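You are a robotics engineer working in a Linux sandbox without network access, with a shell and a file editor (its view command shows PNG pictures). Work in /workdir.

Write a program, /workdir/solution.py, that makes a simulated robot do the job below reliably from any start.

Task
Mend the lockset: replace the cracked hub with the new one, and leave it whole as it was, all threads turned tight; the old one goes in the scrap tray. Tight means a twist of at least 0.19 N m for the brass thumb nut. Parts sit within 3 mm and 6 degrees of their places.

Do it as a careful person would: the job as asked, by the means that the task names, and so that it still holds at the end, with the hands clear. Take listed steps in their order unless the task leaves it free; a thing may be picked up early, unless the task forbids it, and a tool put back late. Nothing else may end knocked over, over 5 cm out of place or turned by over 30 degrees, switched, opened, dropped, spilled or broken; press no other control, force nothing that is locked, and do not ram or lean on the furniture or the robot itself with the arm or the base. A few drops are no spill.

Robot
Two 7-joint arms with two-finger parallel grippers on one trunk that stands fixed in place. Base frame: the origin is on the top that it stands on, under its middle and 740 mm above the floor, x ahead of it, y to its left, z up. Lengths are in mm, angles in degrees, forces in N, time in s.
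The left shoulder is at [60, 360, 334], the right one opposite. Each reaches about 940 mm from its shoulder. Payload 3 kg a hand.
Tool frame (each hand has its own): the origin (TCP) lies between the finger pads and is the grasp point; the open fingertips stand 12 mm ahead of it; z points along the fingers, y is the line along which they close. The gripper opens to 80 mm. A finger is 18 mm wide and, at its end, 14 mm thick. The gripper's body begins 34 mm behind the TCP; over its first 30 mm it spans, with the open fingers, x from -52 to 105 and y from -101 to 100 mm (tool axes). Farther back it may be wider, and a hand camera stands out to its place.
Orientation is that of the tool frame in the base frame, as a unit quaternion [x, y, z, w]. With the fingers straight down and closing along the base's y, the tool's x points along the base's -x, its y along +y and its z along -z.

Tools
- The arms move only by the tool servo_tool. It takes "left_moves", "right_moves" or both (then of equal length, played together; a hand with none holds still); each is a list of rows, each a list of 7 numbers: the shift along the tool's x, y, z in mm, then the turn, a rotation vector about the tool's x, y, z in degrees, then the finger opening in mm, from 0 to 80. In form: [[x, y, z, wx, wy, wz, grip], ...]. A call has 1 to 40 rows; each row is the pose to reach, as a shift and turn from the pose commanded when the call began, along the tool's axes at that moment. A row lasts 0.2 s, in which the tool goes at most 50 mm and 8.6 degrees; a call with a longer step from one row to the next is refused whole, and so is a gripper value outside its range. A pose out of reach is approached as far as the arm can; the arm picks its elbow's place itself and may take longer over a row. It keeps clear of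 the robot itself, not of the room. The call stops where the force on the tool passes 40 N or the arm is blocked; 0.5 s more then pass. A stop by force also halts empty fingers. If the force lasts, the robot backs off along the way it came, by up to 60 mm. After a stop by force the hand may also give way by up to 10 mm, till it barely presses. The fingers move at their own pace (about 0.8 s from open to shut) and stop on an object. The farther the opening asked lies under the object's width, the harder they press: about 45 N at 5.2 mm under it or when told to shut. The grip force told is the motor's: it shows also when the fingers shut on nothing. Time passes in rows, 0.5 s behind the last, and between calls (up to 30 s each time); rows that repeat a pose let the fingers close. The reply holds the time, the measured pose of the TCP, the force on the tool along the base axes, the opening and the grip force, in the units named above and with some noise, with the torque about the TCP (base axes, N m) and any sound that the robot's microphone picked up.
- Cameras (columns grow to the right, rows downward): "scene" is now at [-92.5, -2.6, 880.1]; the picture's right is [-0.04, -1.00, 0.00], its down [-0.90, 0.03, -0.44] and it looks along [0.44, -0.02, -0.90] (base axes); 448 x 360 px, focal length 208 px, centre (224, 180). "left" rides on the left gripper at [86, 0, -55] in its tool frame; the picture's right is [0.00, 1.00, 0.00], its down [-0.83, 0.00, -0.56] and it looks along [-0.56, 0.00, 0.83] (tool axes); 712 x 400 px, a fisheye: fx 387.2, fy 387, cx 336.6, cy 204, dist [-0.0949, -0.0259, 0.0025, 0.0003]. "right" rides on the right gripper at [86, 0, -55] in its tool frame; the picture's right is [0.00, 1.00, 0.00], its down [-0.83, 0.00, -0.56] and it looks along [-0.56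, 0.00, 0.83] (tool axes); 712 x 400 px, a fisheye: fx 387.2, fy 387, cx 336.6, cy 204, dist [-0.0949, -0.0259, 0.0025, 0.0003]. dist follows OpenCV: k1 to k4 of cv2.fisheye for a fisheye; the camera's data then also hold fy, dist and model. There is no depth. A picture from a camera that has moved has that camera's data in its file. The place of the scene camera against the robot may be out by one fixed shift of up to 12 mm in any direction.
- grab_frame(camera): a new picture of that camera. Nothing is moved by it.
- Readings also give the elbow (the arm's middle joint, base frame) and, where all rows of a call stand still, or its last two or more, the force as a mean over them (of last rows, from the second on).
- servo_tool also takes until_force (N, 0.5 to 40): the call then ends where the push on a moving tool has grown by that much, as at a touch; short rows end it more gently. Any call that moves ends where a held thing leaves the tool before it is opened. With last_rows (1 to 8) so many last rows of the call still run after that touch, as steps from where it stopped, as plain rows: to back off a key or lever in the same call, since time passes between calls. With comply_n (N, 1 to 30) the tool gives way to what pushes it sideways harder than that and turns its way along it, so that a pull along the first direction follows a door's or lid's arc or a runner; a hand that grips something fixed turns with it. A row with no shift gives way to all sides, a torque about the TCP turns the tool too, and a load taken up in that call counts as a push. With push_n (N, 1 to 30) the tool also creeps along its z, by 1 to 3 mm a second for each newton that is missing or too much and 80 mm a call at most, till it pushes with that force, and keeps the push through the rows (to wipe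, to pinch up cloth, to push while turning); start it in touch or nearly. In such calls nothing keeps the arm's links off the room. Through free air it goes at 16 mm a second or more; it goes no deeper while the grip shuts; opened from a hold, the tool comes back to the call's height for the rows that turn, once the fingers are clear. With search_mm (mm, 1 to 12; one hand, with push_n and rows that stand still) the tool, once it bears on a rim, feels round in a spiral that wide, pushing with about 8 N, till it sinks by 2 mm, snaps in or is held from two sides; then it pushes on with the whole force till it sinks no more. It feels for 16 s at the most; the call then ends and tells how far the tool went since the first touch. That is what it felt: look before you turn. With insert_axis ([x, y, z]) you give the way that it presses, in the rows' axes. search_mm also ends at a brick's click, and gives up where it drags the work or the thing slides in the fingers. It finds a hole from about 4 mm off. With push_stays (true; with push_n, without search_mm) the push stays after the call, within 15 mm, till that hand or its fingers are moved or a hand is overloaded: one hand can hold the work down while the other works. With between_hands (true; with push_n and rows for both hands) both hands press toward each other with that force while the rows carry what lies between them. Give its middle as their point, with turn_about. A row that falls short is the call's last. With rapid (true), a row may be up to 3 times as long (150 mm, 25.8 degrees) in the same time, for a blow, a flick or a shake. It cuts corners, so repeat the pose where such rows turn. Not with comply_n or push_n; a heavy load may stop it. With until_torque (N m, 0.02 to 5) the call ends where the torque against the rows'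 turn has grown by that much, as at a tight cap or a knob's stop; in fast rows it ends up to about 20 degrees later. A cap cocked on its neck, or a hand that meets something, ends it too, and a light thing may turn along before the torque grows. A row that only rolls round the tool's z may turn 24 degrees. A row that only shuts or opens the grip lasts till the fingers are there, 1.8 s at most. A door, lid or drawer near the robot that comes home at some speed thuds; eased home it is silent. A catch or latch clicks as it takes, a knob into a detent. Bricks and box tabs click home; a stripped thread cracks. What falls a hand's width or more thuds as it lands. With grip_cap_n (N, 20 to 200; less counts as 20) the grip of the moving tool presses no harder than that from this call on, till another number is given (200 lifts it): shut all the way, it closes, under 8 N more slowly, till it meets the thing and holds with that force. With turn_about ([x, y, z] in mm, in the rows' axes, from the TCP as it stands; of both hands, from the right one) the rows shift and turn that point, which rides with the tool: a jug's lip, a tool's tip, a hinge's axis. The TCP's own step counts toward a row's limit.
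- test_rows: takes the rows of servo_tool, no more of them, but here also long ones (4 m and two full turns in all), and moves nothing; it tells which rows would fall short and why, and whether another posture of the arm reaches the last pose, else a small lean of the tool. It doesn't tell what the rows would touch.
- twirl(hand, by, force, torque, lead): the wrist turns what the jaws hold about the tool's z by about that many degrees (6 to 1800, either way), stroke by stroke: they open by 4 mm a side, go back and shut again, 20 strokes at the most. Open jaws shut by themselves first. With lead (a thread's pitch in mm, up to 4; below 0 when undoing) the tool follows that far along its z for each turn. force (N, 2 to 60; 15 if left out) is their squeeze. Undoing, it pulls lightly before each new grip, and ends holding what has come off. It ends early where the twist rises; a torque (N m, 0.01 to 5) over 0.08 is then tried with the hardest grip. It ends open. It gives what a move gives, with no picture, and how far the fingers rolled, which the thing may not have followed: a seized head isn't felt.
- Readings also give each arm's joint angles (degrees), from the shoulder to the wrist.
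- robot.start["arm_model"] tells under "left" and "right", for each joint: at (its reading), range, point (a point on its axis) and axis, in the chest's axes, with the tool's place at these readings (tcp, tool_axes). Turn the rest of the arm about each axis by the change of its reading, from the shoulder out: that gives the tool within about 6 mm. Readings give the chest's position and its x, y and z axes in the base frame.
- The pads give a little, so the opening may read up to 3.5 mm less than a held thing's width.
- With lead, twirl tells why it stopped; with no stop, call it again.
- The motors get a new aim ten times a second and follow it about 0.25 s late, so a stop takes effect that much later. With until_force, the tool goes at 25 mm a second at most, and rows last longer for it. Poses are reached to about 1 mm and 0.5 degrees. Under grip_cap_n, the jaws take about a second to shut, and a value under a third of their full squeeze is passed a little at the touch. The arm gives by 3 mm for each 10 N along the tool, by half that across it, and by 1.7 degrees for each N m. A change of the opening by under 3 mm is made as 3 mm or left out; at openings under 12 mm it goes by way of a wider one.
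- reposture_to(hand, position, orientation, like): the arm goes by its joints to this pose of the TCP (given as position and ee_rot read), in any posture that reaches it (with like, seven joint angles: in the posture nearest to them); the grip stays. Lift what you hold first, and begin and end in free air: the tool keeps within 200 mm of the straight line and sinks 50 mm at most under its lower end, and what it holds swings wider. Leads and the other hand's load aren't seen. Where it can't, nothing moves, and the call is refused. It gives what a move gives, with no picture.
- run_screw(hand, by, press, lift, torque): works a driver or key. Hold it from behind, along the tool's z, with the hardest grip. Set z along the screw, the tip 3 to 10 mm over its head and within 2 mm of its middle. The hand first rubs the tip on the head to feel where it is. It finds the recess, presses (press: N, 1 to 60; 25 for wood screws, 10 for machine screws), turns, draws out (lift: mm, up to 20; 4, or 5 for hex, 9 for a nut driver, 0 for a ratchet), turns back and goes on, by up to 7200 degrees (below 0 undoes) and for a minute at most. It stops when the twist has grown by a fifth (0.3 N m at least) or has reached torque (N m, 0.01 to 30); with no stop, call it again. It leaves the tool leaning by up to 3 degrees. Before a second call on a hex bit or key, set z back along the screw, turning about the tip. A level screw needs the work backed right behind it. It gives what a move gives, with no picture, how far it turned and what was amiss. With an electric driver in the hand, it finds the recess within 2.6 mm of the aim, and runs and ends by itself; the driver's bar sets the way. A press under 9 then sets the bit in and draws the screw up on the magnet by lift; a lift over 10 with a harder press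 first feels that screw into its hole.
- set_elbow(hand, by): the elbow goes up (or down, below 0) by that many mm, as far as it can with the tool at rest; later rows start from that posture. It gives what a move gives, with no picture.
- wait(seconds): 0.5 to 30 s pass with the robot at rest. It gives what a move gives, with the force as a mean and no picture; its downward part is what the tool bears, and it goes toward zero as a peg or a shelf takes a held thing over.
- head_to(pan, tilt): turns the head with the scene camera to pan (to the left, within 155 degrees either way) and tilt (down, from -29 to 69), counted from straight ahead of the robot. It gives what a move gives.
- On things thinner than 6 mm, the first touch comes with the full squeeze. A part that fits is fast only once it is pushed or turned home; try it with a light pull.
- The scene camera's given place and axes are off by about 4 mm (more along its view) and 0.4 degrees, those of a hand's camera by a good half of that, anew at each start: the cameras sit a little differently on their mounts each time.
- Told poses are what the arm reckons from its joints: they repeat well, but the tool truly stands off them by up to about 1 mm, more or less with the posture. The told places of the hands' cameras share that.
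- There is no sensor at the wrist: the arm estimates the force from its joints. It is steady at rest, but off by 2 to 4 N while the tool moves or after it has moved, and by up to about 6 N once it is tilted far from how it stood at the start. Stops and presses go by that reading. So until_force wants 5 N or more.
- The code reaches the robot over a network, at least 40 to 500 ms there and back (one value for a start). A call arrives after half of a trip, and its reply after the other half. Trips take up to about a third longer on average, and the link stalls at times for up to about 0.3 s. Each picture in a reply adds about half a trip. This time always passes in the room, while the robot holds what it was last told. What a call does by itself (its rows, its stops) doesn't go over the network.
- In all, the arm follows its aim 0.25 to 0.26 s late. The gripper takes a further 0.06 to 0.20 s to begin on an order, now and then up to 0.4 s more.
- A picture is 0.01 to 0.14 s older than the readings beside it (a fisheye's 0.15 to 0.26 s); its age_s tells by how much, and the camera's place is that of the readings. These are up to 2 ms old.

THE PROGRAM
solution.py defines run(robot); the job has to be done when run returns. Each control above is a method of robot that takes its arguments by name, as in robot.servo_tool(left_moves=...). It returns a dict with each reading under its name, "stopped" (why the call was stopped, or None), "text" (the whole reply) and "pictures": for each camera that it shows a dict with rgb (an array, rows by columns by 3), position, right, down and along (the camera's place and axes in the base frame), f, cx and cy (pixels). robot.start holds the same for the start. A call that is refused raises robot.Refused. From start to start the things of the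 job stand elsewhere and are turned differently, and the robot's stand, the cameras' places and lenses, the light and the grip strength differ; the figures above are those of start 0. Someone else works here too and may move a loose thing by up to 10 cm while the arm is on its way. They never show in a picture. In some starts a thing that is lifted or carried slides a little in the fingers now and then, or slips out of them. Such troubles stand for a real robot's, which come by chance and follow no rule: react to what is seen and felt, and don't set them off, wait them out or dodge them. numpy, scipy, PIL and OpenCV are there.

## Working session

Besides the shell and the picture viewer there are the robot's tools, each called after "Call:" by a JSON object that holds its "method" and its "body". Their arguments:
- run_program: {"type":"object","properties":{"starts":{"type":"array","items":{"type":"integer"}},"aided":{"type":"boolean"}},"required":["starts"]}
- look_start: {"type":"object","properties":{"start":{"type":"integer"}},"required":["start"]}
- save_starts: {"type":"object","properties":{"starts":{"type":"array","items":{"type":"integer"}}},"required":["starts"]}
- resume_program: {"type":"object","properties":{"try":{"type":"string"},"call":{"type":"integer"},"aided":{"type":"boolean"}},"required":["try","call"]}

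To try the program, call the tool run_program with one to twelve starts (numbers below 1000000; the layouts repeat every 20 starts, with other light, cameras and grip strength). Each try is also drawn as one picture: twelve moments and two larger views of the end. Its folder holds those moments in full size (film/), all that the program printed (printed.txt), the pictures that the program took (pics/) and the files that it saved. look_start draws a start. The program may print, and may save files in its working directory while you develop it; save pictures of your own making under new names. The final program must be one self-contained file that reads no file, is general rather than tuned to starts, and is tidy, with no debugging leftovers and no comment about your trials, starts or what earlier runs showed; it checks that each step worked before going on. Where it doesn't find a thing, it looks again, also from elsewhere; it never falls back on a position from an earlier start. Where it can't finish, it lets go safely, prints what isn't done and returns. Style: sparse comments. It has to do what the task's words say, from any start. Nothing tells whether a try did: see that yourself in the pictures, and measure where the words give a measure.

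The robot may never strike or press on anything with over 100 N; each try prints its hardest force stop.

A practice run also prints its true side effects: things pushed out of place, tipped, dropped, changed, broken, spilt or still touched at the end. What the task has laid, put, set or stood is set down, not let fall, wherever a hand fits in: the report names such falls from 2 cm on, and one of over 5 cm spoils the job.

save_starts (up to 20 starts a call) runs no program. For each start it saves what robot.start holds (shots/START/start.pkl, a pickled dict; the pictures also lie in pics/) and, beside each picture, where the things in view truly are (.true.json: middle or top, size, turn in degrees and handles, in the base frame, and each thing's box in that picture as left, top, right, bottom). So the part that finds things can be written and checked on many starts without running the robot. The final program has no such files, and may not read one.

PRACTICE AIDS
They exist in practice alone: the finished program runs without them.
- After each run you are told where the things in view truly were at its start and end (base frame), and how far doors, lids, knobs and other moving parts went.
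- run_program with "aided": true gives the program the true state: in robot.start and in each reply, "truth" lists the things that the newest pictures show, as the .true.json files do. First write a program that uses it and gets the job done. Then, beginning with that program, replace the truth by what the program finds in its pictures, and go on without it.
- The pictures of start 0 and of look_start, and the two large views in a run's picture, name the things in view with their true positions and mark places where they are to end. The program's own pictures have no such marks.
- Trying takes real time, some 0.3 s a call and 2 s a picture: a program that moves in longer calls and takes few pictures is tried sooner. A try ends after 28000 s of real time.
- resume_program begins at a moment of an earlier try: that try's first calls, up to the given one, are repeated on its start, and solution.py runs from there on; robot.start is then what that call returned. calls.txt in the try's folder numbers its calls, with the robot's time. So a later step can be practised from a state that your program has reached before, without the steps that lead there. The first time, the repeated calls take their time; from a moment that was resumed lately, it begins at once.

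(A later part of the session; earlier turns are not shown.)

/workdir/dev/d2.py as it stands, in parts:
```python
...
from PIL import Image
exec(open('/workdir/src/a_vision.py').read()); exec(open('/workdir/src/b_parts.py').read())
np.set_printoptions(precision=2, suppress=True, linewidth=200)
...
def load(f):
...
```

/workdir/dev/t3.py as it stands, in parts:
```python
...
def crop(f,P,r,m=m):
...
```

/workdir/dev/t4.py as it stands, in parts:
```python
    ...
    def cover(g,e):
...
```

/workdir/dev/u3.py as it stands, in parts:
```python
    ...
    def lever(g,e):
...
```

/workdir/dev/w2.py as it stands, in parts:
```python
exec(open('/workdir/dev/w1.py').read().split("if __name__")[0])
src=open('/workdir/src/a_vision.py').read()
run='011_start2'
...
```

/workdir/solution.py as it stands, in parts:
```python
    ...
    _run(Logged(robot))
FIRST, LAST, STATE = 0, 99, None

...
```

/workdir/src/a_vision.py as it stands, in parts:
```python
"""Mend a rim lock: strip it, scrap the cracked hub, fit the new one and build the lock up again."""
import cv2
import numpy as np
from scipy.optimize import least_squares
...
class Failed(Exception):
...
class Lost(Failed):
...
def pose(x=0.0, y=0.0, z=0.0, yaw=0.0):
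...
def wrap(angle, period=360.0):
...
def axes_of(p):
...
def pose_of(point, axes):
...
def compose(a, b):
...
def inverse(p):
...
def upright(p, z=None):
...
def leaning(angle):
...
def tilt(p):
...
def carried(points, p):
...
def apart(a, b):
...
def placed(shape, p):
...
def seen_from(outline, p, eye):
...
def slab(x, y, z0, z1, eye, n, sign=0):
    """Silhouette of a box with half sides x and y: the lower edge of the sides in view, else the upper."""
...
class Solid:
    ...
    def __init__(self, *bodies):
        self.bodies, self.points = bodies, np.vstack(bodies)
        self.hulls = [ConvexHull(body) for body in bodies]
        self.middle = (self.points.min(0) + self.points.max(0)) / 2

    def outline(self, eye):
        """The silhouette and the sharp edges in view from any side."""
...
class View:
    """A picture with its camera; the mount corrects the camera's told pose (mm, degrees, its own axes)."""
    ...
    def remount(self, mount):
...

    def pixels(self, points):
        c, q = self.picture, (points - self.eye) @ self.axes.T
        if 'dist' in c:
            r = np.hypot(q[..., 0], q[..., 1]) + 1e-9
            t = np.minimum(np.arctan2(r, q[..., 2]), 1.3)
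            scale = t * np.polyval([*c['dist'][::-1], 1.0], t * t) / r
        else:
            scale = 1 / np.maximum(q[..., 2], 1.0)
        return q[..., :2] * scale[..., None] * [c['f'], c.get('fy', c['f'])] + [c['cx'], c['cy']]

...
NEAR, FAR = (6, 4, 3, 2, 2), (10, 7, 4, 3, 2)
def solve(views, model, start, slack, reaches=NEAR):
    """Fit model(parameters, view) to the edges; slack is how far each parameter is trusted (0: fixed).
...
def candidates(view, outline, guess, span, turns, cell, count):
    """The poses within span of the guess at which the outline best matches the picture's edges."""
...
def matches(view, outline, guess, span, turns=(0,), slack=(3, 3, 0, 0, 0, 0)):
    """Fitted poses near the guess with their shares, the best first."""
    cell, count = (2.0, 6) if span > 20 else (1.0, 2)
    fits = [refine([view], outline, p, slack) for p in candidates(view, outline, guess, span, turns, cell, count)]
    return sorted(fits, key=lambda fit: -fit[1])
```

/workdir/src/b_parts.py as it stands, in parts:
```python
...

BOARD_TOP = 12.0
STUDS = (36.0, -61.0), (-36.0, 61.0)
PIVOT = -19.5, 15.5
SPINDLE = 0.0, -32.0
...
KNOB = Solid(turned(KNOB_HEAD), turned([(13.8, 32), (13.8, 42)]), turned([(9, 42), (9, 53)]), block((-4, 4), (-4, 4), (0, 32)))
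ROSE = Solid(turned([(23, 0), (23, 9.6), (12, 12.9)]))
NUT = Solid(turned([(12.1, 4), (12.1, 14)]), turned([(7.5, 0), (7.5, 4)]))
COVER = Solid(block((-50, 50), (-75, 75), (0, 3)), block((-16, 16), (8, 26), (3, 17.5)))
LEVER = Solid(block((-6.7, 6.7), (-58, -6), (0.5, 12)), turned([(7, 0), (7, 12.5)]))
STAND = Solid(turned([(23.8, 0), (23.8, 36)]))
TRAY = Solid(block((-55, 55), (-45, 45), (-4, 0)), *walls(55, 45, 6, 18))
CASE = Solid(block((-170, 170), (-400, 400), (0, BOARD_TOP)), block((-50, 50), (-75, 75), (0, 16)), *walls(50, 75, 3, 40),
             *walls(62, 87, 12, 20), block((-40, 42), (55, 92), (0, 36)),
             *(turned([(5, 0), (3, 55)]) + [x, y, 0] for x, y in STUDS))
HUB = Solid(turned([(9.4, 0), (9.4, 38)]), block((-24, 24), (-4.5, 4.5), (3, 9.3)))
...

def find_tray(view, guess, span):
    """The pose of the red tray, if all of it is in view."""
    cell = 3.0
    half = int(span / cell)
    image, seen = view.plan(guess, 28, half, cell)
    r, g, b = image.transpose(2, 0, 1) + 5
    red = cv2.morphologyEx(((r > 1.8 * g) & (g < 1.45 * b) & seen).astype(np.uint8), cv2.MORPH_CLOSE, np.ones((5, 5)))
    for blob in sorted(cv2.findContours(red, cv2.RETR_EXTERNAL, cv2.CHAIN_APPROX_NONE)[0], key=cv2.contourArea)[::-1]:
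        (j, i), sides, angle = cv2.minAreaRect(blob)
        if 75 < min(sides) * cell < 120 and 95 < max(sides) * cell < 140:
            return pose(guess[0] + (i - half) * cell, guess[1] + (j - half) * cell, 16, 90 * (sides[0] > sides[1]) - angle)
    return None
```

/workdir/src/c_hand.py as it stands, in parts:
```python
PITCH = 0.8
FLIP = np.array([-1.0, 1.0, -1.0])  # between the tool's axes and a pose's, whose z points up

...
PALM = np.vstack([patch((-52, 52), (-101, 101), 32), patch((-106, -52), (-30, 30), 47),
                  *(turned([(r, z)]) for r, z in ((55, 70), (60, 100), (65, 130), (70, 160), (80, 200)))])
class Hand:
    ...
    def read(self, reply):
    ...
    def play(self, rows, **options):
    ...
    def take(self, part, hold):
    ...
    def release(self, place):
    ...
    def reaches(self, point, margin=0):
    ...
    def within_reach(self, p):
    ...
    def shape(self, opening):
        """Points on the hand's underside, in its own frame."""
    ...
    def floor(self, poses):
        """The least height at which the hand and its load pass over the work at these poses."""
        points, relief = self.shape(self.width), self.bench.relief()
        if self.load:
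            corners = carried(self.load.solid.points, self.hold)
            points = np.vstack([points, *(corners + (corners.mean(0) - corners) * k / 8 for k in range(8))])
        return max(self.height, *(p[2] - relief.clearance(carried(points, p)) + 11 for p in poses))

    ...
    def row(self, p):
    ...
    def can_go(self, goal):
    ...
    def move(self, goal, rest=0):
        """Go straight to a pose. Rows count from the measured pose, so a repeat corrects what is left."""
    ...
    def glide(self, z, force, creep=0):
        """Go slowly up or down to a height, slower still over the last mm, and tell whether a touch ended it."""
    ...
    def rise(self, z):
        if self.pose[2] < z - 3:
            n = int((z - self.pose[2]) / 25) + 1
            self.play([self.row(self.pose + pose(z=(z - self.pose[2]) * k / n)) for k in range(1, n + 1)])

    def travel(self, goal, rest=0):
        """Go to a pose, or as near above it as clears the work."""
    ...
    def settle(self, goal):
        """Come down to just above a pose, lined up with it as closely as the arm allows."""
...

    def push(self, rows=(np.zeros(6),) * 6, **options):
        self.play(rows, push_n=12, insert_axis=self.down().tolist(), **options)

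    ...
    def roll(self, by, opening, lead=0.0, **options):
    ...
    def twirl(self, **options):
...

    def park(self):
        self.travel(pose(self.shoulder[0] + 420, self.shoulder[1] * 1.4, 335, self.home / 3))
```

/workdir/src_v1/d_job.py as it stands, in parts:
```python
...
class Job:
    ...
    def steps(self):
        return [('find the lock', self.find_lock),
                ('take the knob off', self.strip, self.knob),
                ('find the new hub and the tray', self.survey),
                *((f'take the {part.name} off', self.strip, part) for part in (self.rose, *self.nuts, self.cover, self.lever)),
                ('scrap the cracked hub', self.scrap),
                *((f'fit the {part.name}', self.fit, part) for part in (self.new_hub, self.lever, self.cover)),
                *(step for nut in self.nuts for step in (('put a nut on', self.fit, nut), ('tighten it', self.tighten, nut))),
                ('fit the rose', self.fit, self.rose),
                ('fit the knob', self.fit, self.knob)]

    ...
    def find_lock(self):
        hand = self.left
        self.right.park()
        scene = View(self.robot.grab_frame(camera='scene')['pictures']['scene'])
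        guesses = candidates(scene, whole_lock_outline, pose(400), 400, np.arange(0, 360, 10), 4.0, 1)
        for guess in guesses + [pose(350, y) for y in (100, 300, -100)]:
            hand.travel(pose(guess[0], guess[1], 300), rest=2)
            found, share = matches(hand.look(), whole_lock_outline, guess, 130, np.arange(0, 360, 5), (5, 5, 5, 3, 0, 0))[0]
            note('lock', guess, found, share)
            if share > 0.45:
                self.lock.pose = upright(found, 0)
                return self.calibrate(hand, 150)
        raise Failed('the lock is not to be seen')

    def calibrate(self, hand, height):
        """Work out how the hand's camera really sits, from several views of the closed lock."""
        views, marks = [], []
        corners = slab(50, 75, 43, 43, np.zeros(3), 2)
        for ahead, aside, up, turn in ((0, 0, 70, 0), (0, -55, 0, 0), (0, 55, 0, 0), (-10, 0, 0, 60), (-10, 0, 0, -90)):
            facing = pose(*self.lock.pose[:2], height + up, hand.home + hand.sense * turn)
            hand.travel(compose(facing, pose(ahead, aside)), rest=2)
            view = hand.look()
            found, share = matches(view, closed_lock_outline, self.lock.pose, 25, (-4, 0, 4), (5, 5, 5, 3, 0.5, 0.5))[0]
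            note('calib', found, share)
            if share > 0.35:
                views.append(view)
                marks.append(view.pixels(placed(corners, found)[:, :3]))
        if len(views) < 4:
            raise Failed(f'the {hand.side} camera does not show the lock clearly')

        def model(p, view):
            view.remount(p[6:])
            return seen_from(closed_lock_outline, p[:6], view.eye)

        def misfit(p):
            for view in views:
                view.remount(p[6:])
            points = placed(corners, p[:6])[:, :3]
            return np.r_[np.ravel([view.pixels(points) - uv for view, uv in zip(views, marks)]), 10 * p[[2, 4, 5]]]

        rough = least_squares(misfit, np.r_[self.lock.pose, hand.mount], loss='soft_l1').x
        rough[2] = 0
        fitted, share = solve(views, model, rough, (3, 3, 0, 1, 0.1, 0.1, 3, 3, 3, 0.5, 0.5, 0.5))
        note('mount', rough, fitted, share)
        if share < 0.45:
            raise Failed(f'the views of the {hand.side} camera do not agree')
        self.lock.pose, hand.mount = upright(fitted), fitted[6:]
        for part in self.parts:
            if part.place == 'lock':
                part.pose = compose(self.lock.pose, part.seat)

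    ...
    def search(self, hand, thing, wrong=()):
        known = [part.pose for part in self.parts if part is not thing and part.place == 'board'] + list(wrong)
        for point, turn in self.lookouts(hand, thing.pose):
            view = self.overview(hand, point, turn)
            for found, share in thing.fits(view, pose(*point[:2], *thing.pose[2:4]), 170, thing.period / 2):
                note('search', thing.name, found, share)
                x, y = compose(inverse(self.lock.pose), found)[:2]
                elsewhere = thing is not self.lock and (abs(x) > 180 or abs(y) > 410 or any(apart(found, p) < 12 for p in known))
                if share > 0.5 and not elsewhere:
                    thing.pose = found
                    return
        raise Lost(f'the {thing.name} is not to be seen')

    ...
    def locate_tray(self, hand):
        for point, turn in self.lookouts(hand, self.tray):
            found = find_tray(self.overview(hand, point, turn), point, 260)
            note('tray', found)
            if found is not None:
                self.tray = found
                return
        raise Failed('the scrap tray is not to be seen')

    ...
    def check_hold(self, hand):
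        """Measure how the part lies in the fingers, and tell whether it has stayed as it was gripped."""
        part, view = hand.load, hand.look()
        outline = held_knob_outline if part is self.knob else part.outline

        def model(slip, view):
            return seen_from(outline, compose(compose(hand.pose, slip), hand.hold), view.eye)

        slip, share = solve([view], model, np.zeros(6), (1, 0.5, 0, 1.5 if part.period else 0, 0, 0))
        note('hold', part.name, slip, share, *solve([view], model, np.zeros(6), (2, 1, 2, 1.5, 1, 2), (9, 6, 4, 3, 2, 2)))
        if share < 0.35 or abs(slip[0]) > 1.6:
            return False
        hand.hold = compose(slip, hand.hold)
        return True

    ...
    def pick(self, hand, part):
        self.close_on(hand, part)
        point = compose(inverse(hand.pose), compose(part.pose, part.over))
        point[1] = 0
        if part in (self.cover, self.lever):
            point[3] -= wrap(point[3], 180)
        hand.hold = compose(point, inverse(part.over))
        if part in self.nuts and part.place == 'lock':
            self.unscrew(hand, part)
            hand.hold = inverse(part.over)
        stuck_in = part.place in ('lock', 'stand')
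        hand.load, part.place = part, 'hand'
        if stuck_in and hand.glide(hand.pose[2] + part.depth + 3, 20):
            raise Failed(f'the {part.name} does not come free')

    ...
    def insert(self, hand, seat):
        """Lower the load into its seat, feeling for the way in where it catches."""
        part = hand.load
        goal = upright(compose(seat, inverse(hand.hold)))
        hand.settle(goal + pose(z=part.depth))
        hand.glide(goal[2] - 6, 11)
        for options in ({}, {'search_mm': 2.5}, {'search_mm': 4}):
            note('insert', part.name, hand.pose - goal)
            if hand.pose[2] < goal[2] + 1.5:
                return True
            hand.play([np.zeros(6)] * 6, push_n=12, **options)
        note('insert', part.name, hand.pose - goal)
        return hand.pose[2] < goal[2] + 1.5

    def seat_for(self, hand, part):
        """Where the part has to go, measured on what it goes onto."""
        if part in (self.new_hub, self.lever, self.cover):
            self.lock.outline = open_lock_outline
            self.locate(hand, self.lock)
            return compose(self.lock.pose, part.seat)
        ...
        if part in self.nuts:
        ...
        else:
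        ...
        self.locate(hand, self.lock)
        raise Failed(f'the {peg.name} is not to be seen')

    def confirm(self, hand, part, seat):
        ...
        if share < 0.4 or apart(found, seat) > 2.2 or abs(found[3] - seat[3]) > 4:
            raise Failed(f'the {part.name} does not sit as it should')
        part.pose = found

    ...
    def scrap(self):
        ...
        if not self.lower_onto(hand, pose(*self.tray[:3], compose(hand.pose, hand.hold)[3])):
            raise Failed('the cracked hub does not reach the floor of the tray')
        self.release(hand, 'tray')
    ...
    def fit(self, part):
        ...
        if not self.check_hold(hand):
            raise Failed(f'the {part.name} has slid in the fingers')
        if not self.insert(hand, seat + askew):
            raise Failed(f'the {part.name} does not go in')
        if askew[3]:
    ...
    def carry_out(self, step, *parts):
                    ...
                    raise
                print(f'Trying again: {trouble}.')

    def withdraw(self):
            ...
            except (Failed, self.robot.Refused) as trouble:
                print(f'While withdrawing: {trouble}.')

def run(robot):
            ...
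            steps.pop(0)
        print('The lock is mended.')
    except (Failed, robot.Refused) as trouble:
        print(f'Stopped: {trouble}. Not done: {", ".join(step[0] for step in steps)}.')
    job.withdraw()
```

View /workdir/v/a.png

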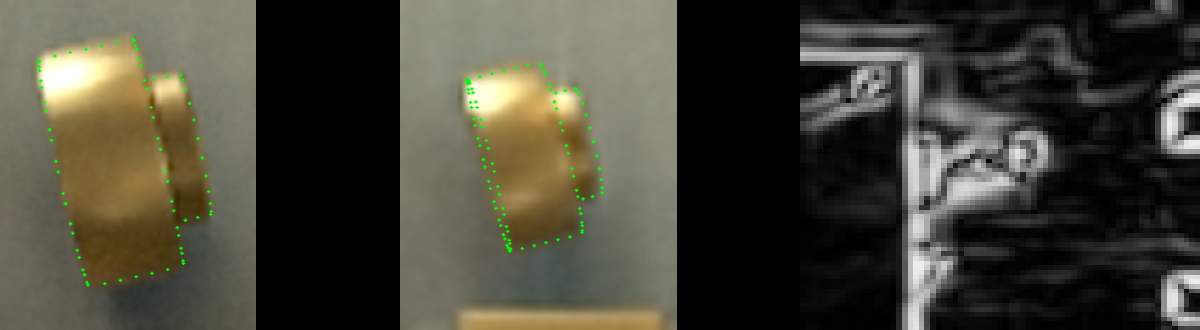

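```bash
cd /workdir; python - <<'E'
from PIL import Image
import glob,re
ims=[]
for r in ('011_start5','011_start7'):
    f=sorted(glob.glob(f'/workdir/runs/{r}/pics/*_left.png'))[-2]
    im=Image.open(f); ims.append(im.crop((200,60,480,360)).resize((560,600),Image.BICUBIC))
o=Image.new('RGB',(1120,600)); [o.paste(im,(560*i,0)) for i,im in enumerate(ims)]; o.save('/workdir/v/a.png')
E
```

```text
(no output)
```

View /workdir/v/a.png

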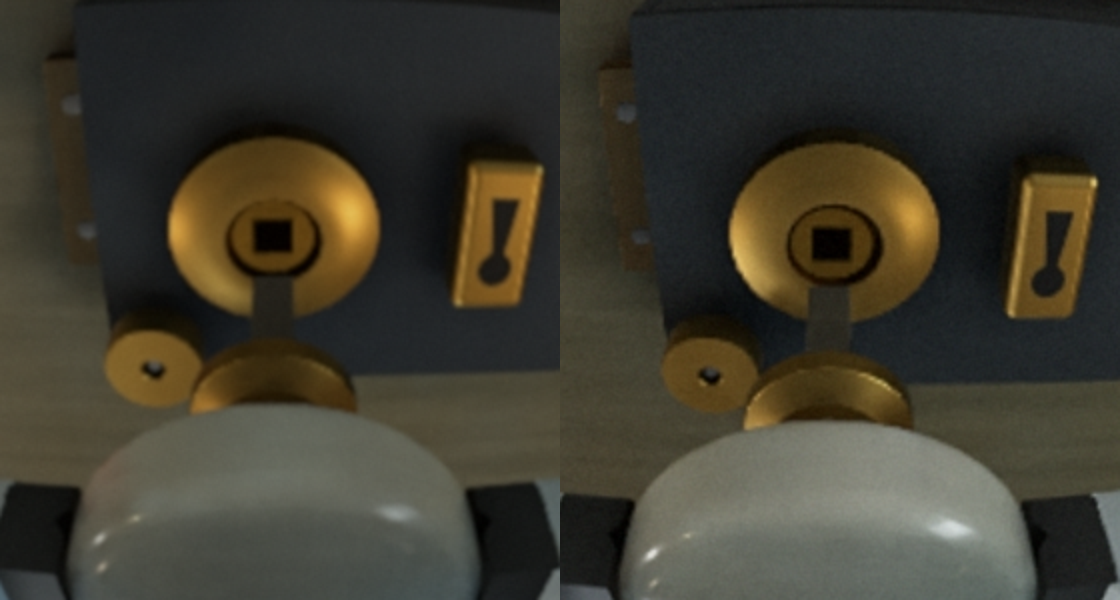

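```bash
cd /workdir; for p in knob "new hub" lever cover rose nut; do echo "== $p"; for r in runs/010_start0 runs/011_start[3-9]; do grep "insert $p" $r/printed.txt | sed 's/.*\[//; s/\]//' | awk '{printf "(%.1f %.1f %.1f) ", $1,$2,$3} END {print ""}'; done; done; grep -h "touch" runs/011_start[5789]/printed.txt | sed 's/.*\[//; s/\]//' | awk '{printf "%.1f ", $3}'; grep -h "locate\|confirm\|peg" runs/011_start[35789]/printed.txt | grep "stand\|knob\|peg" | cut -c1-150 | head -40
```

```text
== knob
(-0.0 0.0 0.4) 
(-0.7 -0.2 -0.1) 
(0.3 -0.0 -0.2) 
(0.2 0.1 -0.3) 
(0.4 0.4 -0.1) 
(-0.4 0.4 -0.3) 
(0.3 -0.7 0.2) 
(-0.0 -0.4 0.2) 
== new hub
(-0.1 0.8 -0.0) 
(0.3 0.5 2.4) (-0.4 -0.1 1.6) (-1.5 -4.0 -0.8) 
(0.8 0.8 -0.0) 
(-0.0 0.7 -0.3) 
(-0.3 0.7 -0.3) 
(0.7 0.7 0.1) 
(-0.0 0.9 -0.2) 
(0.3 1.1 -0.2) 
== lever
(0.5 0.2 0.3) 
(0.3 0.4 0.0) 
(0.6 0.1 0.0) 
(0.9 0.4 0.2) 
(0.9 0.2 -0.1) 
(0.0 0.5 0.3) 
(0.1 0.2 0.3) 
(0.1 -0.1 0.3) 
== cover
(-0.2 -0.2 -0.0) 
(0.4 0.3 0.1) 
(-0.1 0.6 -0.2) 
(-0.5 0.8 -0.1) 
(0.6 0.8 -0.2) 
(-0.1 0.6 0.2) 
(0.4 -0.3 -0.1) 
(0.9 -0.4 -0.1) 
== rose
(0.3 0.5 -0.3) 
(0.3 0.0 -0.2) 
(0.3 0.5 -0.0) 
(0.8 0.7 -0.3) 
(0.1 -0.7 -0.3) 
(0.3 0.7 0.0) 
(0.1 0.7 -0.1) 
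(-0.1 -0.2 -0.5) 
== nut
(0.1 -0.0 -0.6) (0.3 0.3 -0.5) 
(0.2 -0.1 -0.3) (-0.1 0.8 -0.4) 
(0.5 0.2 -0.1) (0.6 0.3 6.3) (0.6 0.2 6.1) (-0.1 -1.6 -0.2) 
(0.2 -0.4 -0.3) (0.0 0.0 5.1) (-0.5 -0.2 -0.7) 
(0.0 0.4 -0.2) (0.6 0.2 -0.4) 
(0.2 -0.0 -0.5) (0.3 0.0 -0.3) 
(-0.4 -0.1 -0.1) (0.2 0.5 -0.3) 
(-0.1 0.1 -0.3) (0.1 0.6 4.5) (0.1 0.7 -0.1) 
-0.1 -0.0 -0.2 -0.1 0.1 -0.2 0.0 -0.1 -0.2 0.2 -0.1 0.1 -0.2 -0.0 0.0 -0.3 -0.3 -0.6 -0.1 -0.3 -0.1 -0.2 -0.2 0.7 -0.4 0.1 -0.4 -0.1   * locate stand [473.73 421.68  12.    -0.07   0.     0.  ] [-0.77  0.29  0.    0.    0.    0.  ] 0.82
  * locate knob [373.87  89.58  23.5   -0.07   0.     0.  ] [-0.23  0.07  0.    0.    0.    0.  ] 0.63
  * peg stud [411.76  58.36  43.     0.3    0.     0.  ] [0.05 0.14 0.   0.   0.   0.  ] 0.89
  * peg stud [338.64 179.35  43.     0.3    0.     0.  ] [-0.42 -0.48  0.    0.    0.    0.  ] 0.88
  * peg hub [375.04  88.04  16.     0.71   0.     0.  ] [ -0.51   1.02 -27.     0.41   0.     0.  ] 0.77
  * peg hub [374.28  89.04  16.     0.88   0.     0.  ] [-1.27  2.02 -7.5   0.58  0.    0.  ] 0.98
  * locate knob [474.06 423.21  16.    -0.07   0.     0.  ] [-0.35  1.24  0.    0.    0.    0.  ] 0.74
  * confirm knob [373.69  88.58  23.5    0.88   0.     0.  ] [-0.59 -0.46  0.    0.    0.    0.  ] 0.66
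  * locate stand [424.5  368.97  12.    -0.08   0.     0.  ] [ 0.08 -0.13  0.    0.    0.    0.  ] 0.67
  * locate knob [323.65  37.39  23.5   -0.08   0.     0.  ] [-0.32  0.16  0.    0.    0.    0.  ] 0.7
  * peg stud [361.18  10.72  43.    -0.05   0.     0.  ] [-0.16  0.16  0.    0.    0.    0.  ] 0.94
  * peg stud [291.04 133.73  43.    -0.05   0.     0.  ] [1.6  1.11 0.   0.   0.   0.  ] 0.94
  * peg hub [327.34  38.45  16.     0.1    0.     0.  ] [  1.97  -1.14 -27.     0.14   0.     0.  ] 0.79
  * peg hub [326.58  36.85  16.     0.27   0.     0.  ] [ 1.21 -2.74 -7.5   0.32  0.    0.  ] 0.75
  * locate knob [425.77 368.43  16.    -0.08   0.     0.  ] [ 0.82 -0.76  0.    0.    0.    0.  ] 0.89
  * confirm knob [325.69  37.09  23.5    0.27   0.     0.  ] [-0.89  0.24  0.    0.    0.    0.  ] 0.74
  * locate stand [473.52 469.37  12.    -0.02   0.     0.  ] [-0.51 -0.28  0.    0.    0.    0.  ] 0.8
  * locate knob [373.71 137.86  23.5   -0.02   0.     0.  ] [-0.19  0.17  0.    0.    0.    0.  ] 0.79
  * peg stud [412.21 110.03  43.     0.19   0.     0.  ] [-0.46  0.59  0.    0.    0.    0.  ] 0.89
  * peg stud [339.84 231.92  43.     0.19   0.     0.  ] [-0.44  0.72  0.    0.    0.    0.  ] 0.93
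  * peg hub [376.99 140.1   16.    -1.02   0.     0.  ] [  0.41   1.79 -27.    -1.21   0.     0.  ] 0.73
  * peg hub [375.46 139.16  16.     0.4    0.     0.  ] [-1.12  0.85 -7.5   0.21  0.    0.  ] 0.93
  * locate knob [475.26 468.65  16.    -0.14   0.     0.  ] [ 0.03 -0.8   0.    0.    0.    0.  ] 0.77
  * confirm knob [374.8  139.19  23.5    0.4    0.     0.  ] [-0.65  0.03  0.    0.    0.    0.  ] 0.71
  * locate stand [474.57 469.07  12.    -0.04   0.     0.  ] [-0.12  0.43  0.    0.    0.    0.  ] 0.83
  * locate knob [373.71 136.43  23.5   -0.04   0.     0.  ] [-0.73 -0.28  0.    0.    0.    0.  ] 0.71
  * peg stud [413.18 108.75  43.    -0.1    0.     0.  ] [-0.08 -0.28  0.    0.    0.    0.  ] 0.94
  * peg stud [339.73 230.18  43.    -0.1    0.     0.  ] [-1.75 -0.98  0.    0.    0.    0.  ] 0.94
  * peg hub [377.51 137.62  16.    -0.23   0.     0.  ] [  0.2   -0.48 -27.    -0.12   0.     0.  ] 0.98
  * peg hub [375.59 136.65  16.    -0.68   0.     0.  ] [-1.73 -1.45 -7.5  -0.58  0.    0.  ] 0.95
  * locate knob [474.06 469.13  16.    -0.16   0.     0.  ] [ 0.08 -1.22  0.    0.    0.    0.  ] 0.73
  * confirm knob [375.05 136.21  23.5   -0.68   0.     0.  ] [-0.53 -0.44  0.    0.    0.    0.  ] 0.74
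  * locate stand [475.05 519.35  12.    -0.01   0.     0.  ] [-0.27  0.77  0.    0.    0.    0.  ] 0.85
  * locate knob [375.11 186.68  23.5   -0.01   0.     0.  ] [-0.14  0.09  0.    0.    0.    0.  ] 0.8
  * peg stud [410.48 160.98  43.    -0.08   0.     0.  ] [-0.15 -0.36  0.    0.    0.    0.  ] 0.91
  * peg stud [338.88 282.52  43.    -0.08   0.     0.  ] [ 0.08 -0.92  0.    0.    0.    0.  ] 0.91
  * peg hub [375.69 188.88  16.    -0.76   0.     0.  ] [  1.02  -1.51 -27.    -0.68   0.     0.  ] 0.71
  * peg hub [376.79 186.57  16.    -0.14   0.     0.  ] [ 2.12 -3.82 -7.5  -0.05  0.    0.  ] 0.96
  * locate knob [476.34 518.41  16.    -0.01   0.     0.  ] [ 0.   -0.94  0.    0.    0.    0.  ] 0.87
  * confirm knob [376.29 186.22  23.5   -0.14   0.     0.  ] [-0.5  -0.35  0.    0.    0.    0.  ] 0.74
```

```bash
cd /workdir/src; rm -f d_job.py x_lean.py
python - <<'E'
import re
def sub(f, a, b):
    s = open(f).read(); assert s.count(a) == 1, (f, a, s.count(a)); open(f, 'w').write(s.replace(a, b))
sub('a_vision.py', 'import cv2\n', 'from functools import partial\n\nimport cv2\n')
sub('a_vision.py', '''    def pixels(self, points):''', '''    def seen_in(self, frame):
        self.eye, self.axes = carried(self.eye, inverse(frame)), self.axes @ axes_of(frame)
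        return self

    def pixels(self, points):''')
sub('a_vision.py', '''    cell, count = (2.0, 6) if span > 20 else (1.0, 2)
''', '''    size = np.ptp(seen_from(outline, guess, view.eye)[:, :2], axis=0).max()
    cell, count = (np.clip(size / 25, 1.2, 2), 8) if span > 20 else (1.0, 2)
''')
sub('c_hand.py', "points, relief = self.shape(self.width), self.bench.relief()\n        if self.load:\n            corners = carried(self.load.solid.points, self.hold)\n            points = np.vstack([points, *(corners + (corners.mean(0) - corners) * k / 8 for k in range(8))])\n        return",
 "points, relief = self.shape(self.width), self.bench.relief()\n        points = np.vstack([points, carried(self.load.solid.cloud, self.hold) if self.load else self.shape(self.opening)])\n        return")
sub('a_vision.py', "        self.middle = (self.points.min(0) + self.points.max(0)) / 2\n",
 "        self.middle = (self.points.min(0) + self.points.max(0)) / 2\n        self.cloud = np.vstack([body + (body.mean(0) - body) * [k / 6, k / 6, 0] for body in bodies for k in range(6)])\n")
sub('c_hand.py', '''            self.play([self.row(self.pose + pose(z=(z - self.pose[2]) * k / n)) for k in range(1, n + 1)])
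''', '''            if self.play([self.row(self.pose + pose(z=(z - self.pose[2]) * k / n)) for k in range(1, n + 1)]):
                raise Failed(f'the {self.side} hand is caught')
''')
sub('c_hand.py', "def push(self, rows=(np.zeros(6),) * 6, **options):\n        self.play(rows, push_n=12,", "def push(self, **options):\n        self.play([np.zeros(6)] * 6, push_n=12,")
E
cat > c_bench.py <<'E'
class Thing:
    """Something to be found. period is its outline's symmetry in degrees (0: round), over the hand's pose for a look."""

    def __init__(self, name, outline=None, period=0, over=pose(), solid=None, at=None):
        self.name, self.outline, self.period, self.over, self.solid, self.pose = name, outline, period, over, solid, at
        self.symmetry = period or 1

    def fits(self, view, guess, span, swing):
        turns = np.arange(-swing, swing + 1, 5) if self.period else (0,)
        return matches(view, self.outline, guess, span, turns, (3, 3, 0, 3 if self.period else 0, 0, 0))


class Part(Thing):
    """A part of the lock. It has a seat into which it goes by depth, a width between the fingers and a gap for them,
    the room it needs on the board, and leans at which it may come to rest. Its place is one of
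    lock, hand, board, stand, tray and astray."""

    def __init__(self, name, outline, period, grip, solid, seat, depth, width, gap, room, leans):
        super().__init__(name, outline, period, grip, solid, seat)
        self.seat, self.depth, self.width, self.gap, self.room, self.leans = seat, depth, width, gap, room, leans
        self.grips = [(grip + pose(yaw=yaw), width, gap) for yaw in range(0, 360, 180 if period == 360 else 30)]
        self.place, self.spot = 'lock', None

    def middle(self, p):
        return carried(self.solid.middle, p)

    def foot(self, p):
        """The point under its middle at the height of its lowest point."""
        return np.r_[self.middle(p)[:2], carried(self.solid.points, p)[:, 2].min()]

    def lies(self):
        """The ways in which it may lie: its pose on its foot, its outline then, and the turns that look different."""
        for lean in ((0, 0), *self.leans):
            rest = np.r_[0, 0, 0, 0, lean]
            rest = rest - pose(*self.foot(rest))
            outline = self.outline if tilt(rest) < 30 else self.solid.outline
            alike = not self.period and not 0 < tilt(rest) < 170
            yield rest, partial(seen_from, outline, rest), np.arange(0, 1 if alike else 360, 6)


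class Relief:
    """The heights of everything round the lock, in cells of 2 mm."""

    def __init__(self, lock, things):
        self.origin = inverse(compose(lock, pose(-400, -600)))
        x, y = np.mgrid[-400:400:2, -600:600:2]
        leaflet = np.clip((x - 182) * 1.4, 0, 270) * (np.abs(y) < 270)
        self.heights = np.where(y < -440, 90, leaflet).astype(np.float32)
        bodies = [carried(body, compose(self.origin, thing.pose)) for thing in things for body in thing.solid.bodies]
        for body in sorted(bodies, key=lambda b: b[:, 2].max()):
            cv2.fillConvexPoly(self.heights, cv2.convexHull(np.round(body[:, 1::-1] / 2).astype(np.int32)), body[:, 2].max())
        self.heights = cv2.dilate(self.heights, np.ones((3, 3)))

    def clearance(self, points):
        cells = np.round(carried(points, self.origin)[..., :2] / 2).astype(int)
        i, j = np.clip(cells, 0, np.array(self.heights.shape) - 1).T
        return np.min(points[..., 2] - self.heights[i, j])


class Bench:
    """What is on the work board, and where it was last seen."""

    def __init__(self):
        side, flipped = (90, 0), (179, 0)
        self.lock = Thing('lock', whole_lock_outline, 360, pose(0, -15, 125, 90), CASE, pose())
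        self.stand = Thing('stand', stand_outline, solid=STAND)
        self.tray = Thing('tray', solid=TRAY)
        self.knob = Part('knob', knob_outline, 0, pose(z=68.5), KNOB, seat=pose(*SPINDLE, 23.5), depth=30.5,
                         width=53, gap=76, room=(60, 60), leans=[(67, 0)])
        self.knob.symmetry = 90
        self.rose = Part('rose', rose_outline, 0, pose(z=14, yaw=90), ROSE, seat=pose(*SPINDLE, 43), depth=11,
                         width=45.2, gap=58, room=(48, 30), leans=[side, flipped])
        self.nuts = [Part('nut', nut_outline, 0, pose(z=14.5, yaw=90), NUT, seat=pose(*stud, 43), depth=7,
                          width=23.9, gap=33, room=(36, 24), leans=[side, flipped]) for stud in STUDS]
        self.cover = Part('cover', cover_outline, 360, pose(0, 17, 17, 180), COVER, seat=pose(z=40), depth=15,
                          width=17.8, gap=32, room=(58, 83), leans=[(0, 14), (0, -14), (10, 0), (-10, 0)])
        self.lever = Part('lever', lever_outline, 360, pose(0, -13, 15, 90), LEVER, seat=pose(*PIVOT, 26), depth=12.5,
                          width=13.3, gap=22, room=(30, 44), leans=[(0, 90)])
        self.lever.grips += [(pose(0, -25.5, 12, yaw), 65, 78) for yaw in (0, 180)]
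        self.old_hub, self.new_hub = (Part(name, hub_outline, 180, pose(z=36, yaw=90), HUB, seat=pose(*SPINDLE, 16), depth=9,
                                           width=18.5, gap=32, room=(45, 45), leans=[side, flipped])
                                      for name in ('cracked hub', 'new hub'))
        self.new_hub.pose, self.new_hub.place = None, 'board'
        self.parts = [self.cover, self.lever, self.rose, *self.nuts, self.old_hub, self.new_hub, self.knob]

    def seat(self, part):
        return compose(self.lock.pose, part.seat)

    def beside_lock(self, x, y):
        return compose(self.lock.pose, pose(x, y, BOARD_TOP))

    def known(self, without=None):
        things = [self.lock, self.stand, self.tray] + [part for part in self.parts if part.place != 'hand']
        return [thing for thing in things if thing.pose is not None and thing is not without]

    def relief(self, without=None):
        return Relief(self.lock.pose, self.known(without))

    def shift(self, lock):
        """Take a new pose of the lock, and with it of everything else on the board."""
        change = compose(lock, inverse(self.lock.pose))
        for thing in self.known():
            thing.pose = compose(change, thing.pose)

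    def in_tray(self, part):
        x, y, z = carried(part.middle(part.pose), inverse(self.tray.pose))
        return abs(x) < 46 and abs(y) < 36 and z < 23

    def free_spots(self, part, hands, blocked=()):
        """Places on the board that the hands reach, with room for the part and the fingers; the nearest first."""
        taken = [(thing.pose[:3], room) for thing, room in ((self.lock, (66, 92)), (self.tray, (72, 72)), (self.stand, (60, 60)))
                 if thing.pose is not None]
        for other in self.parts:
            if other is not part and other.place in ('board', 'astray') and other.pose is not None:
                taken.append((other.middle(other.pose), other.room))
            elif other is not part and other.spot is not None:
                taken.append((other.spot, other.room))
        taken += [(point, part.room) for point in blocked]
        taken = [(carried(point, inverse(self.lock.pose)), np.add(room, part.room)) for point, room in taken]
        spots = []
        for x, y in sorted(((x, y) for x in range(-136, 121, 4) for y in range(-320, 321, 8)), key=lambda p: np.hypot(*p)):
            if all(abs(x - p[0]) >= room[0] or abs(y - p[1]) >= room[1] for p, room in taken):
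                spot = self.beside_lock(x, y)[:3]
                if all(hand.reaches(spot, 25) for hand in hands) and all(apart(spot, other) > 70 for other in spots):
                    spots.append(spot)
        return spots[:6]


E
cat > d_look.py <<'E'
class Lookout:
    """Finds and measures things with the hands' cameras."""

    def __init__(self, robot):
        self.robot, self.bench, self.active = robot, Bench(), None
        self.left, self.right = Hand(robot, self.bench, 'left', 0, 135), Hand(robot, self.bench, 'right', 90, 85)

    def other(self, hand):
        return self.right if hand is self.left else self.left

    def usual(self, thing):
        return self.left if thing in (self.bench.knob, self.bench.stand) else self.right

    def use(self, hand):
        if hand is not self.active:
            self.other(hand).park()
            self.active = hand
        if not hand.calibrated:
            self.calibrate(hand)
        return hand

    def hand_at(self, point, thing, margin=0):
        hand = self.usual(thing)
        return self.use(hand if hand.reaches(point, margin) else self.other(hand))

    def facing(self, hand, thing):
        """The yaw at which a hand best works on a thing."""
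        return self.bench.lock.pose[3] + (thing.over[3] or hand.home)

    def over(self, hand, thing, p):
        """The hand's pose for gripping a thing that stands at p, or for a close look at it."""
        goal, best = compose(p, thing.over), self.facing(hand, thing)
        return pose(*goal[:3], best + wrap(goal[3] - best, min(thing.symmetry, 180)))

    def look(self, hand, viewpoint):
        hand.travel(hand.within_reach(viewpoint), rest=2)
        return hand.look()

    def find_lock(self):
        self.right.park()
        hand = self.active = self.left
        scene = View(self.robot.grab_frame(camera='scene')['pictures']['scene'])
        guesses = candidates(scene, whole_lock_outline, pose(400), 400, np.arange(0, 360, 10), 4.0, 1)
        for guess in guesses + [pose(350, y) for y in (100, 300, -100)]:
            view = self.look(hand, pose(*guess[:2], 300))
            found, share = matches(view, whole_lock_outline, guess, 130, np.arange(0, 360, 5), (5, 5, 5, 3, 0, 0))[0]
            note('lock', guess, found, share)
            if share > 0.45:
                self.bench.shift(upright(found, 0))
                return self.calibrate(hand)
        raise Failed('the lock is not to be seen')

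    def calibrate(self, hand):
        """Work out how the hand's camera really sits, from several views of the closed lock."""
        lock, height = self.bench.lock.pose, max(hand.height + 15, 125)
        corners, views, marks = slab(50, 75, 43, 43, np.zeros(3), 2), [], []
        for ahead, aside, up, turn in ((0, 0, 70, 0), (0, -55, 0, 0), (0, 55, 0, 0), (-10, 0, 0, -60), (-10, 0, 0, 90)):
            view = self.look(hand, compose(pose(*lock[:2], height + up, hand.home + turn), pose(ahead, aside)))
            found, share = matches(view, closed_lock_outline, lock, 25, (-4, 0, 4), (5, 5, 5, 3, 0.5, 0.5))[0]
            note('calib', found, share)
            if share > 0.35:
                views.append(view)
                marks.append(view.pixels(placed(corners, found)[:, :3]))
        if len(views) < 4:
            raise Failed(f'the {hand.side} camera does not show the lock clearly')

        def model(p, view):
            view.remount(p[6:])
            return seen_from(closed_lock_outline, p[:6], view.eye)

        def misfit(p):
            for view in views:
                view.remount(p[6:])
            points = placed(corners, p[:6])[:, :3]
            return np.r_[np.ravel([view.pixels(points) - uv for view, uv in zip(views, marks)]), 10 * p[[2, 4, 5]]]

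        rough = least_squares(misfit, np.r_[lock, hand.mount], loss='soft_l1').x
        rough[2] = 0
        fitted, share = solve(views, model, rough, (3, 3, 0, 1, 0.1, 0.1, 3, 3, 3, 0.5, 0.5, 0.5))
        note('mount', rough, fitted, share)
        if share < 0.45:
            raise Failed(f'the views of the {hand.side} camera do not agree')
        self.bench.shift(upright(fitted))
        hand.mount, hand.calibrated = fitted[6:], True

    def measure(self, hand, thing, guess, span=12, least=0.35):
        """A thing's pose from close above it, if it stands about where it is thought to."""
        turns = [0, 45, -45]
        for _ in range(5):
            view = self.look(hand, self.over(hand, thing, guess) + pose(yaw=turns[0]))
            found, share = thing.fits(view, guess, span, 10)[0]
            note('measure', thing.name, found, found - guess, share)
            if share > (least if apart(found, guess) < 3 else max(least, 0.5)):
                if apart(found, guess) < 5 and abs(found[3] - guess[3]) < 6:
                    return found
                guess = found
            elif turns.pop(0) < 0:
                break
        return None

    def overviews(self, thing, last):
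        """Views with the points they look at: where the thing was, then all over the board from two sides."""
        board = sorted((self.bench.beside_lock(0, y) for y in (-250, 0, 250)), key=lambda p: apart(p, last))
        for point, turn in [(last, 0), (last, -70)] + [(point, turn) for turn in (0, 70) for point in board]:
            hand = self.hand_at(point, thing, -60)
            yield self.look(hand, compose(pose(*point[:2], 240, hand.home + turn), pose(-70))), point

    def find(self, hand, thing, guess):
        """The pose of something that stays upright."""
        found = self.measure(self.use(hand), thing, guess)
        if found is not None:
            return found
        for view, point in self.overviews(thing, guess):
            found, share = thing.fits(view, pose(*point[:2], *guess[2:4]), 170, 30)[0]
            found = self.measure(self.use(hand), thing, found) if share > 0.45 else None
            if found is not None:
                return found
        raise Lost(f'the {thing.name} is not to be seen')

    def check_lock(self, hand):
        bench = self.bench
        bench.lock.outline = covered_lock_outline if bench.cover.place == 'lock' else open_lock_outline
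        bench.shift(self.find(hand, bench.lock, bench.lock.pose))

    def find_tray(self):
        tray = self.bench.tray
        for view, point in self.overviews(tray, self.bench.beside_lock(0, -250) if tray.pose is None else tray.pose):
            found = tray_in(view, point, 260)
            note('tray', found)
            if found is not None:
                tray.pose = found
                return
        raise Lost('the scrap tray is not to be seen')

    def locate(self, hand, part):
        found = self.measure(hand, part, part.pose)
        if found is None:
            if part.place == 'lock':
                self.check_lock(hand)
            part.place = 'astray'
            raise Failed(f'the {part.name} is not where it was')
        part.pose = found

    def seat_for(self, hand, part):
        """Where the part has to go, measured on what it goes onto."""
        bench = self.bench
        if part in (bench.new_hub, bench.lever, bench.cover):
            self.check_lock(hand)
            return bench.seat(part)
        seat = bench.seat(part)
        peg, z = (Thing('stud', stud_outline), 43) if part in bench.nuts else (Thing('hub', hub_top, 90), 16)
        found = self.measure(hand, peg, upright(seat, z), 6, 0.55)
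        if found is None:
            self.check_lock(hand)
            raise Failed(f'the {peg.name} is not to be seen')
        return upright(found, seat[2] + (THREAD if part in bench.nuts else 0))

    def confirm(self, hand, part):
        found = self.measure(hand, part, part.pose, 5, 0.4)
        if found is None or apart(found, part.pose) > 2.2 or abs(found[3] - part.pose[3]) > 4:
            part.place = 'astray'
            raise Failed(f'the {part.name} does not sit as it should')
        part.pose = found

    def gauge(self, hand, nut):
        """Measure how high a nut stands, from two sides."""
        views = [self.look(hand, self.over(hand, nut, nut.pose) + pose(yaw=turn)) for turn in (-50, 50)]
        starts = [upright(nut.pose, nut.seat[2] + z) for z in (0, 2, 4)]
        found, share = max((refine(views, nut.outline, p, (2, 2, 3, 0, 0, 0)) for p in starts), key=lambda fit: fit[1])
        note('gauge', found, share)
        if share < 0.4:
            nut.place = 'astray'
            raise Failed('the nut is not on its stud')
        nut.pose = found

    def check_hold(self, hand):
        """Measure how the part lies in the fingers, and tell whether it has stayed as it was gripped."""
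        part, held, view = hand.load, hand.hold, hand.look().seen_in(hand.pose)
        outline = held_knob_outline if part is self.bench.knob else part.outline
        yaw = 1.5 if part.period else 0
        stayed, share = refine([view], outline, held, (1, 0.5, 0, yaw, 0, 0))
        slips = [pose(x, 0, z) + leaning(lean) for x in (-10, -5, 0, 5, 10) for z in (-6, 0) for lean in (-10, 0, 10)]
        slid, best = max((refine([view], outline, compose(slip, held), (3, 0.5, 2, yaw, 0, 3)) for slip in slips),
                         key=lambda fit: fit[1])
        note('hold', part.name, stayed - held, share, slid - held, best)
        if best > share + 0.1 and np.linalg.norm((slid - held)[:3]) > 3:
            hand.hold = slid
            return False
        hand.hold = stayed
        return abs(stayed[0] - held[0]) < 1.8

    def seek(self, part):
        """Search for a part, however it lies."""
        wrong = []
        for view, point in self.overviews(part, part.middle(part.pose)):
            for guess in self.sightings(part, view, point, wrong)[:3]:
                if self.inspect(part, guess):
                    return
                wrong.append(guess)
        raise Lost(f'the {part.name} is not to be seen')

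    def may_lie(self, part, p, relief):
        """Whether a part at p neither floats nor is buried in something else."""
        points = carried(part.solid.cloud, p)
        return relief.clearance(points) < 16 and relief.clearance(np.r_[part.middle(p)[:2], points[:, 2].max()]) > 1

    def sightings(self, part, view, point, wrong):
        """Where a view from afar may show the part, on the board or on the lock; the likeliest first."""
        areas = (pose(*point[:2], BOARD_TOP), 170), (upright(self.bench.lock.pose, 43), 90)
        fits = [(compose(p, rest), share) for rest, outline, turns in part.lies() for centre, span in areas
                for p, share in matches(view, outline, centre, span, turns, (4, 4, 0, 6, 0, 0))]
        relief, guesses = self.bench.relief(part), []
        for p, share in sorted(fits, key=lambda fit: -fit[1]):
            new = all(apart(part.middle(p), part.middle(other)) > 15 for other in guesses + wrong)
            if share > 0.4 and new and self.may_lie(part, p, relief):
                note('sighting', part.name, p, share)
                guesses.append(p)
        return guesses

    def inspect(self, part, guess):
        """Look closely from three sides, and tell whether the part is there."""
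        part.pose, middle = guess, part.middle(guess)
        hand = self.hand_at(middle, part)
        hand.opening = 80
        views = [self.look(hand, pose(*middle[:2], middle[2] + 60, hand.home + turn)) for turn in (0, -55, 55)]
        relief, slack, fits = self.bench.relief(part), (4, 4, 4, 6, 4, 4), []
        for rest, outline, turns in part.lies():
            starts = [p for z in range(0, 60, 6) for p in candidates(views[0], outline, pose(*middle[:2], z), 35, turns, 1.0, 2)]
            rough = sorted((refine(views, outline, p, slack, FAR) for p in starts), key=lambda fit: -fit[1])
            for p, share in (refine(views, outline, p, slack) for p, _ in rough[:3]):
                p = compose(p, rest)
                gap = relief.clearance(part.foot(p))
                note('  lie', p, share, gap)
                if share > 0.5 and self.may_lie(part, p, relief):
                    fits.append((p, share - 0.03 * min(abs(gap), 4)))
        if fits:
            part.pose = max(fits, key=lambda fit: fit[1])[0]
            note('inspect', part.name, part.pose, part.middle(part.pose))
        return bool(fits)


E
cat > e_job.py <<'E'
class Job(Lookout):
    def __init__(self, robot):
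        super().__init__(robot)
        self.tried = []

    def steps(self):
        bench = self.bench
        outer = bench.rose, *bench.nuts, bench.cover, bench.lever
        return [('find the lock', self.find_lock),
                ('take the knob off', self.strip, bench.knob),
                ('find the new hub and the tray', self.survey),
                *((f'take the {part.name} off', self.strip, part) for part in outer),
                ('scrap the cracked hub', self.scrap),
                *((f'fit the {part.name}', self.fit, part) for part in (bench.new_hub, bench.lever, bench.cover)),
                *(step for nut in bench.nuts for step in (('put a nut on', self.fit, nut), ('tighten it', self.tighten, nut))),
                *((f'fit the {part.name}', self.fit, part) for part in (bench.rose, bench.knob))]

    # Picking up

    def close_on(self, hand, part, goal, width, gap):
        """Shut the fingers on a part, and return how it lies in them."""
        hand.opening = gap
        hand.travel(goal)
        for above in (20, 17):
            hand.move(goal + pose(z=above))
        if not hand.glide(goal[2], 10) or hand.pose[2] < goal[2] + 2:
            hand.grip(0)
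        if abs(hand.width - width) > 2.5:
            part.place = 'astray'
            raise Failed(f'the fingers did not get at the {part.name}')
        x, _, z = carried(goal[:3], inverse(hand.pose))
        return compose(pose(x, 0, z), compose(inverse(goal), part.pose))

    def grasp(self, hand, part):
        hand.opening = part.gap
        self.locate(hand, part)
        goal = self.over(hand, part, part.pose)
        if part.symmetry < 360:
            part.pose = pose(*part.pose[:3], goal[3] - part.over[3])
        return self.close_on(hand, part, goal, part.width, part.gap)

    def draw_out(self, hand):
        part, z = hand.load, hand.pose[2]
        if hand.glide(z + part.depth + 3, 20):
            hand.glide(z, 10)
            hand.release('astray')
            raise Failed(f'the {part.name} does not come free')

    def pick(self, hand, part):
        hold = self.grasp(hand, part)
        if part in self.bench.nuts and part.place == 'lock':
            self.unscrew(hand, part)
            hold = inverse(part.over)
        hand.take(part, hold)
        self.draw_out(hand)

    def unscrew(self, hand, nut):
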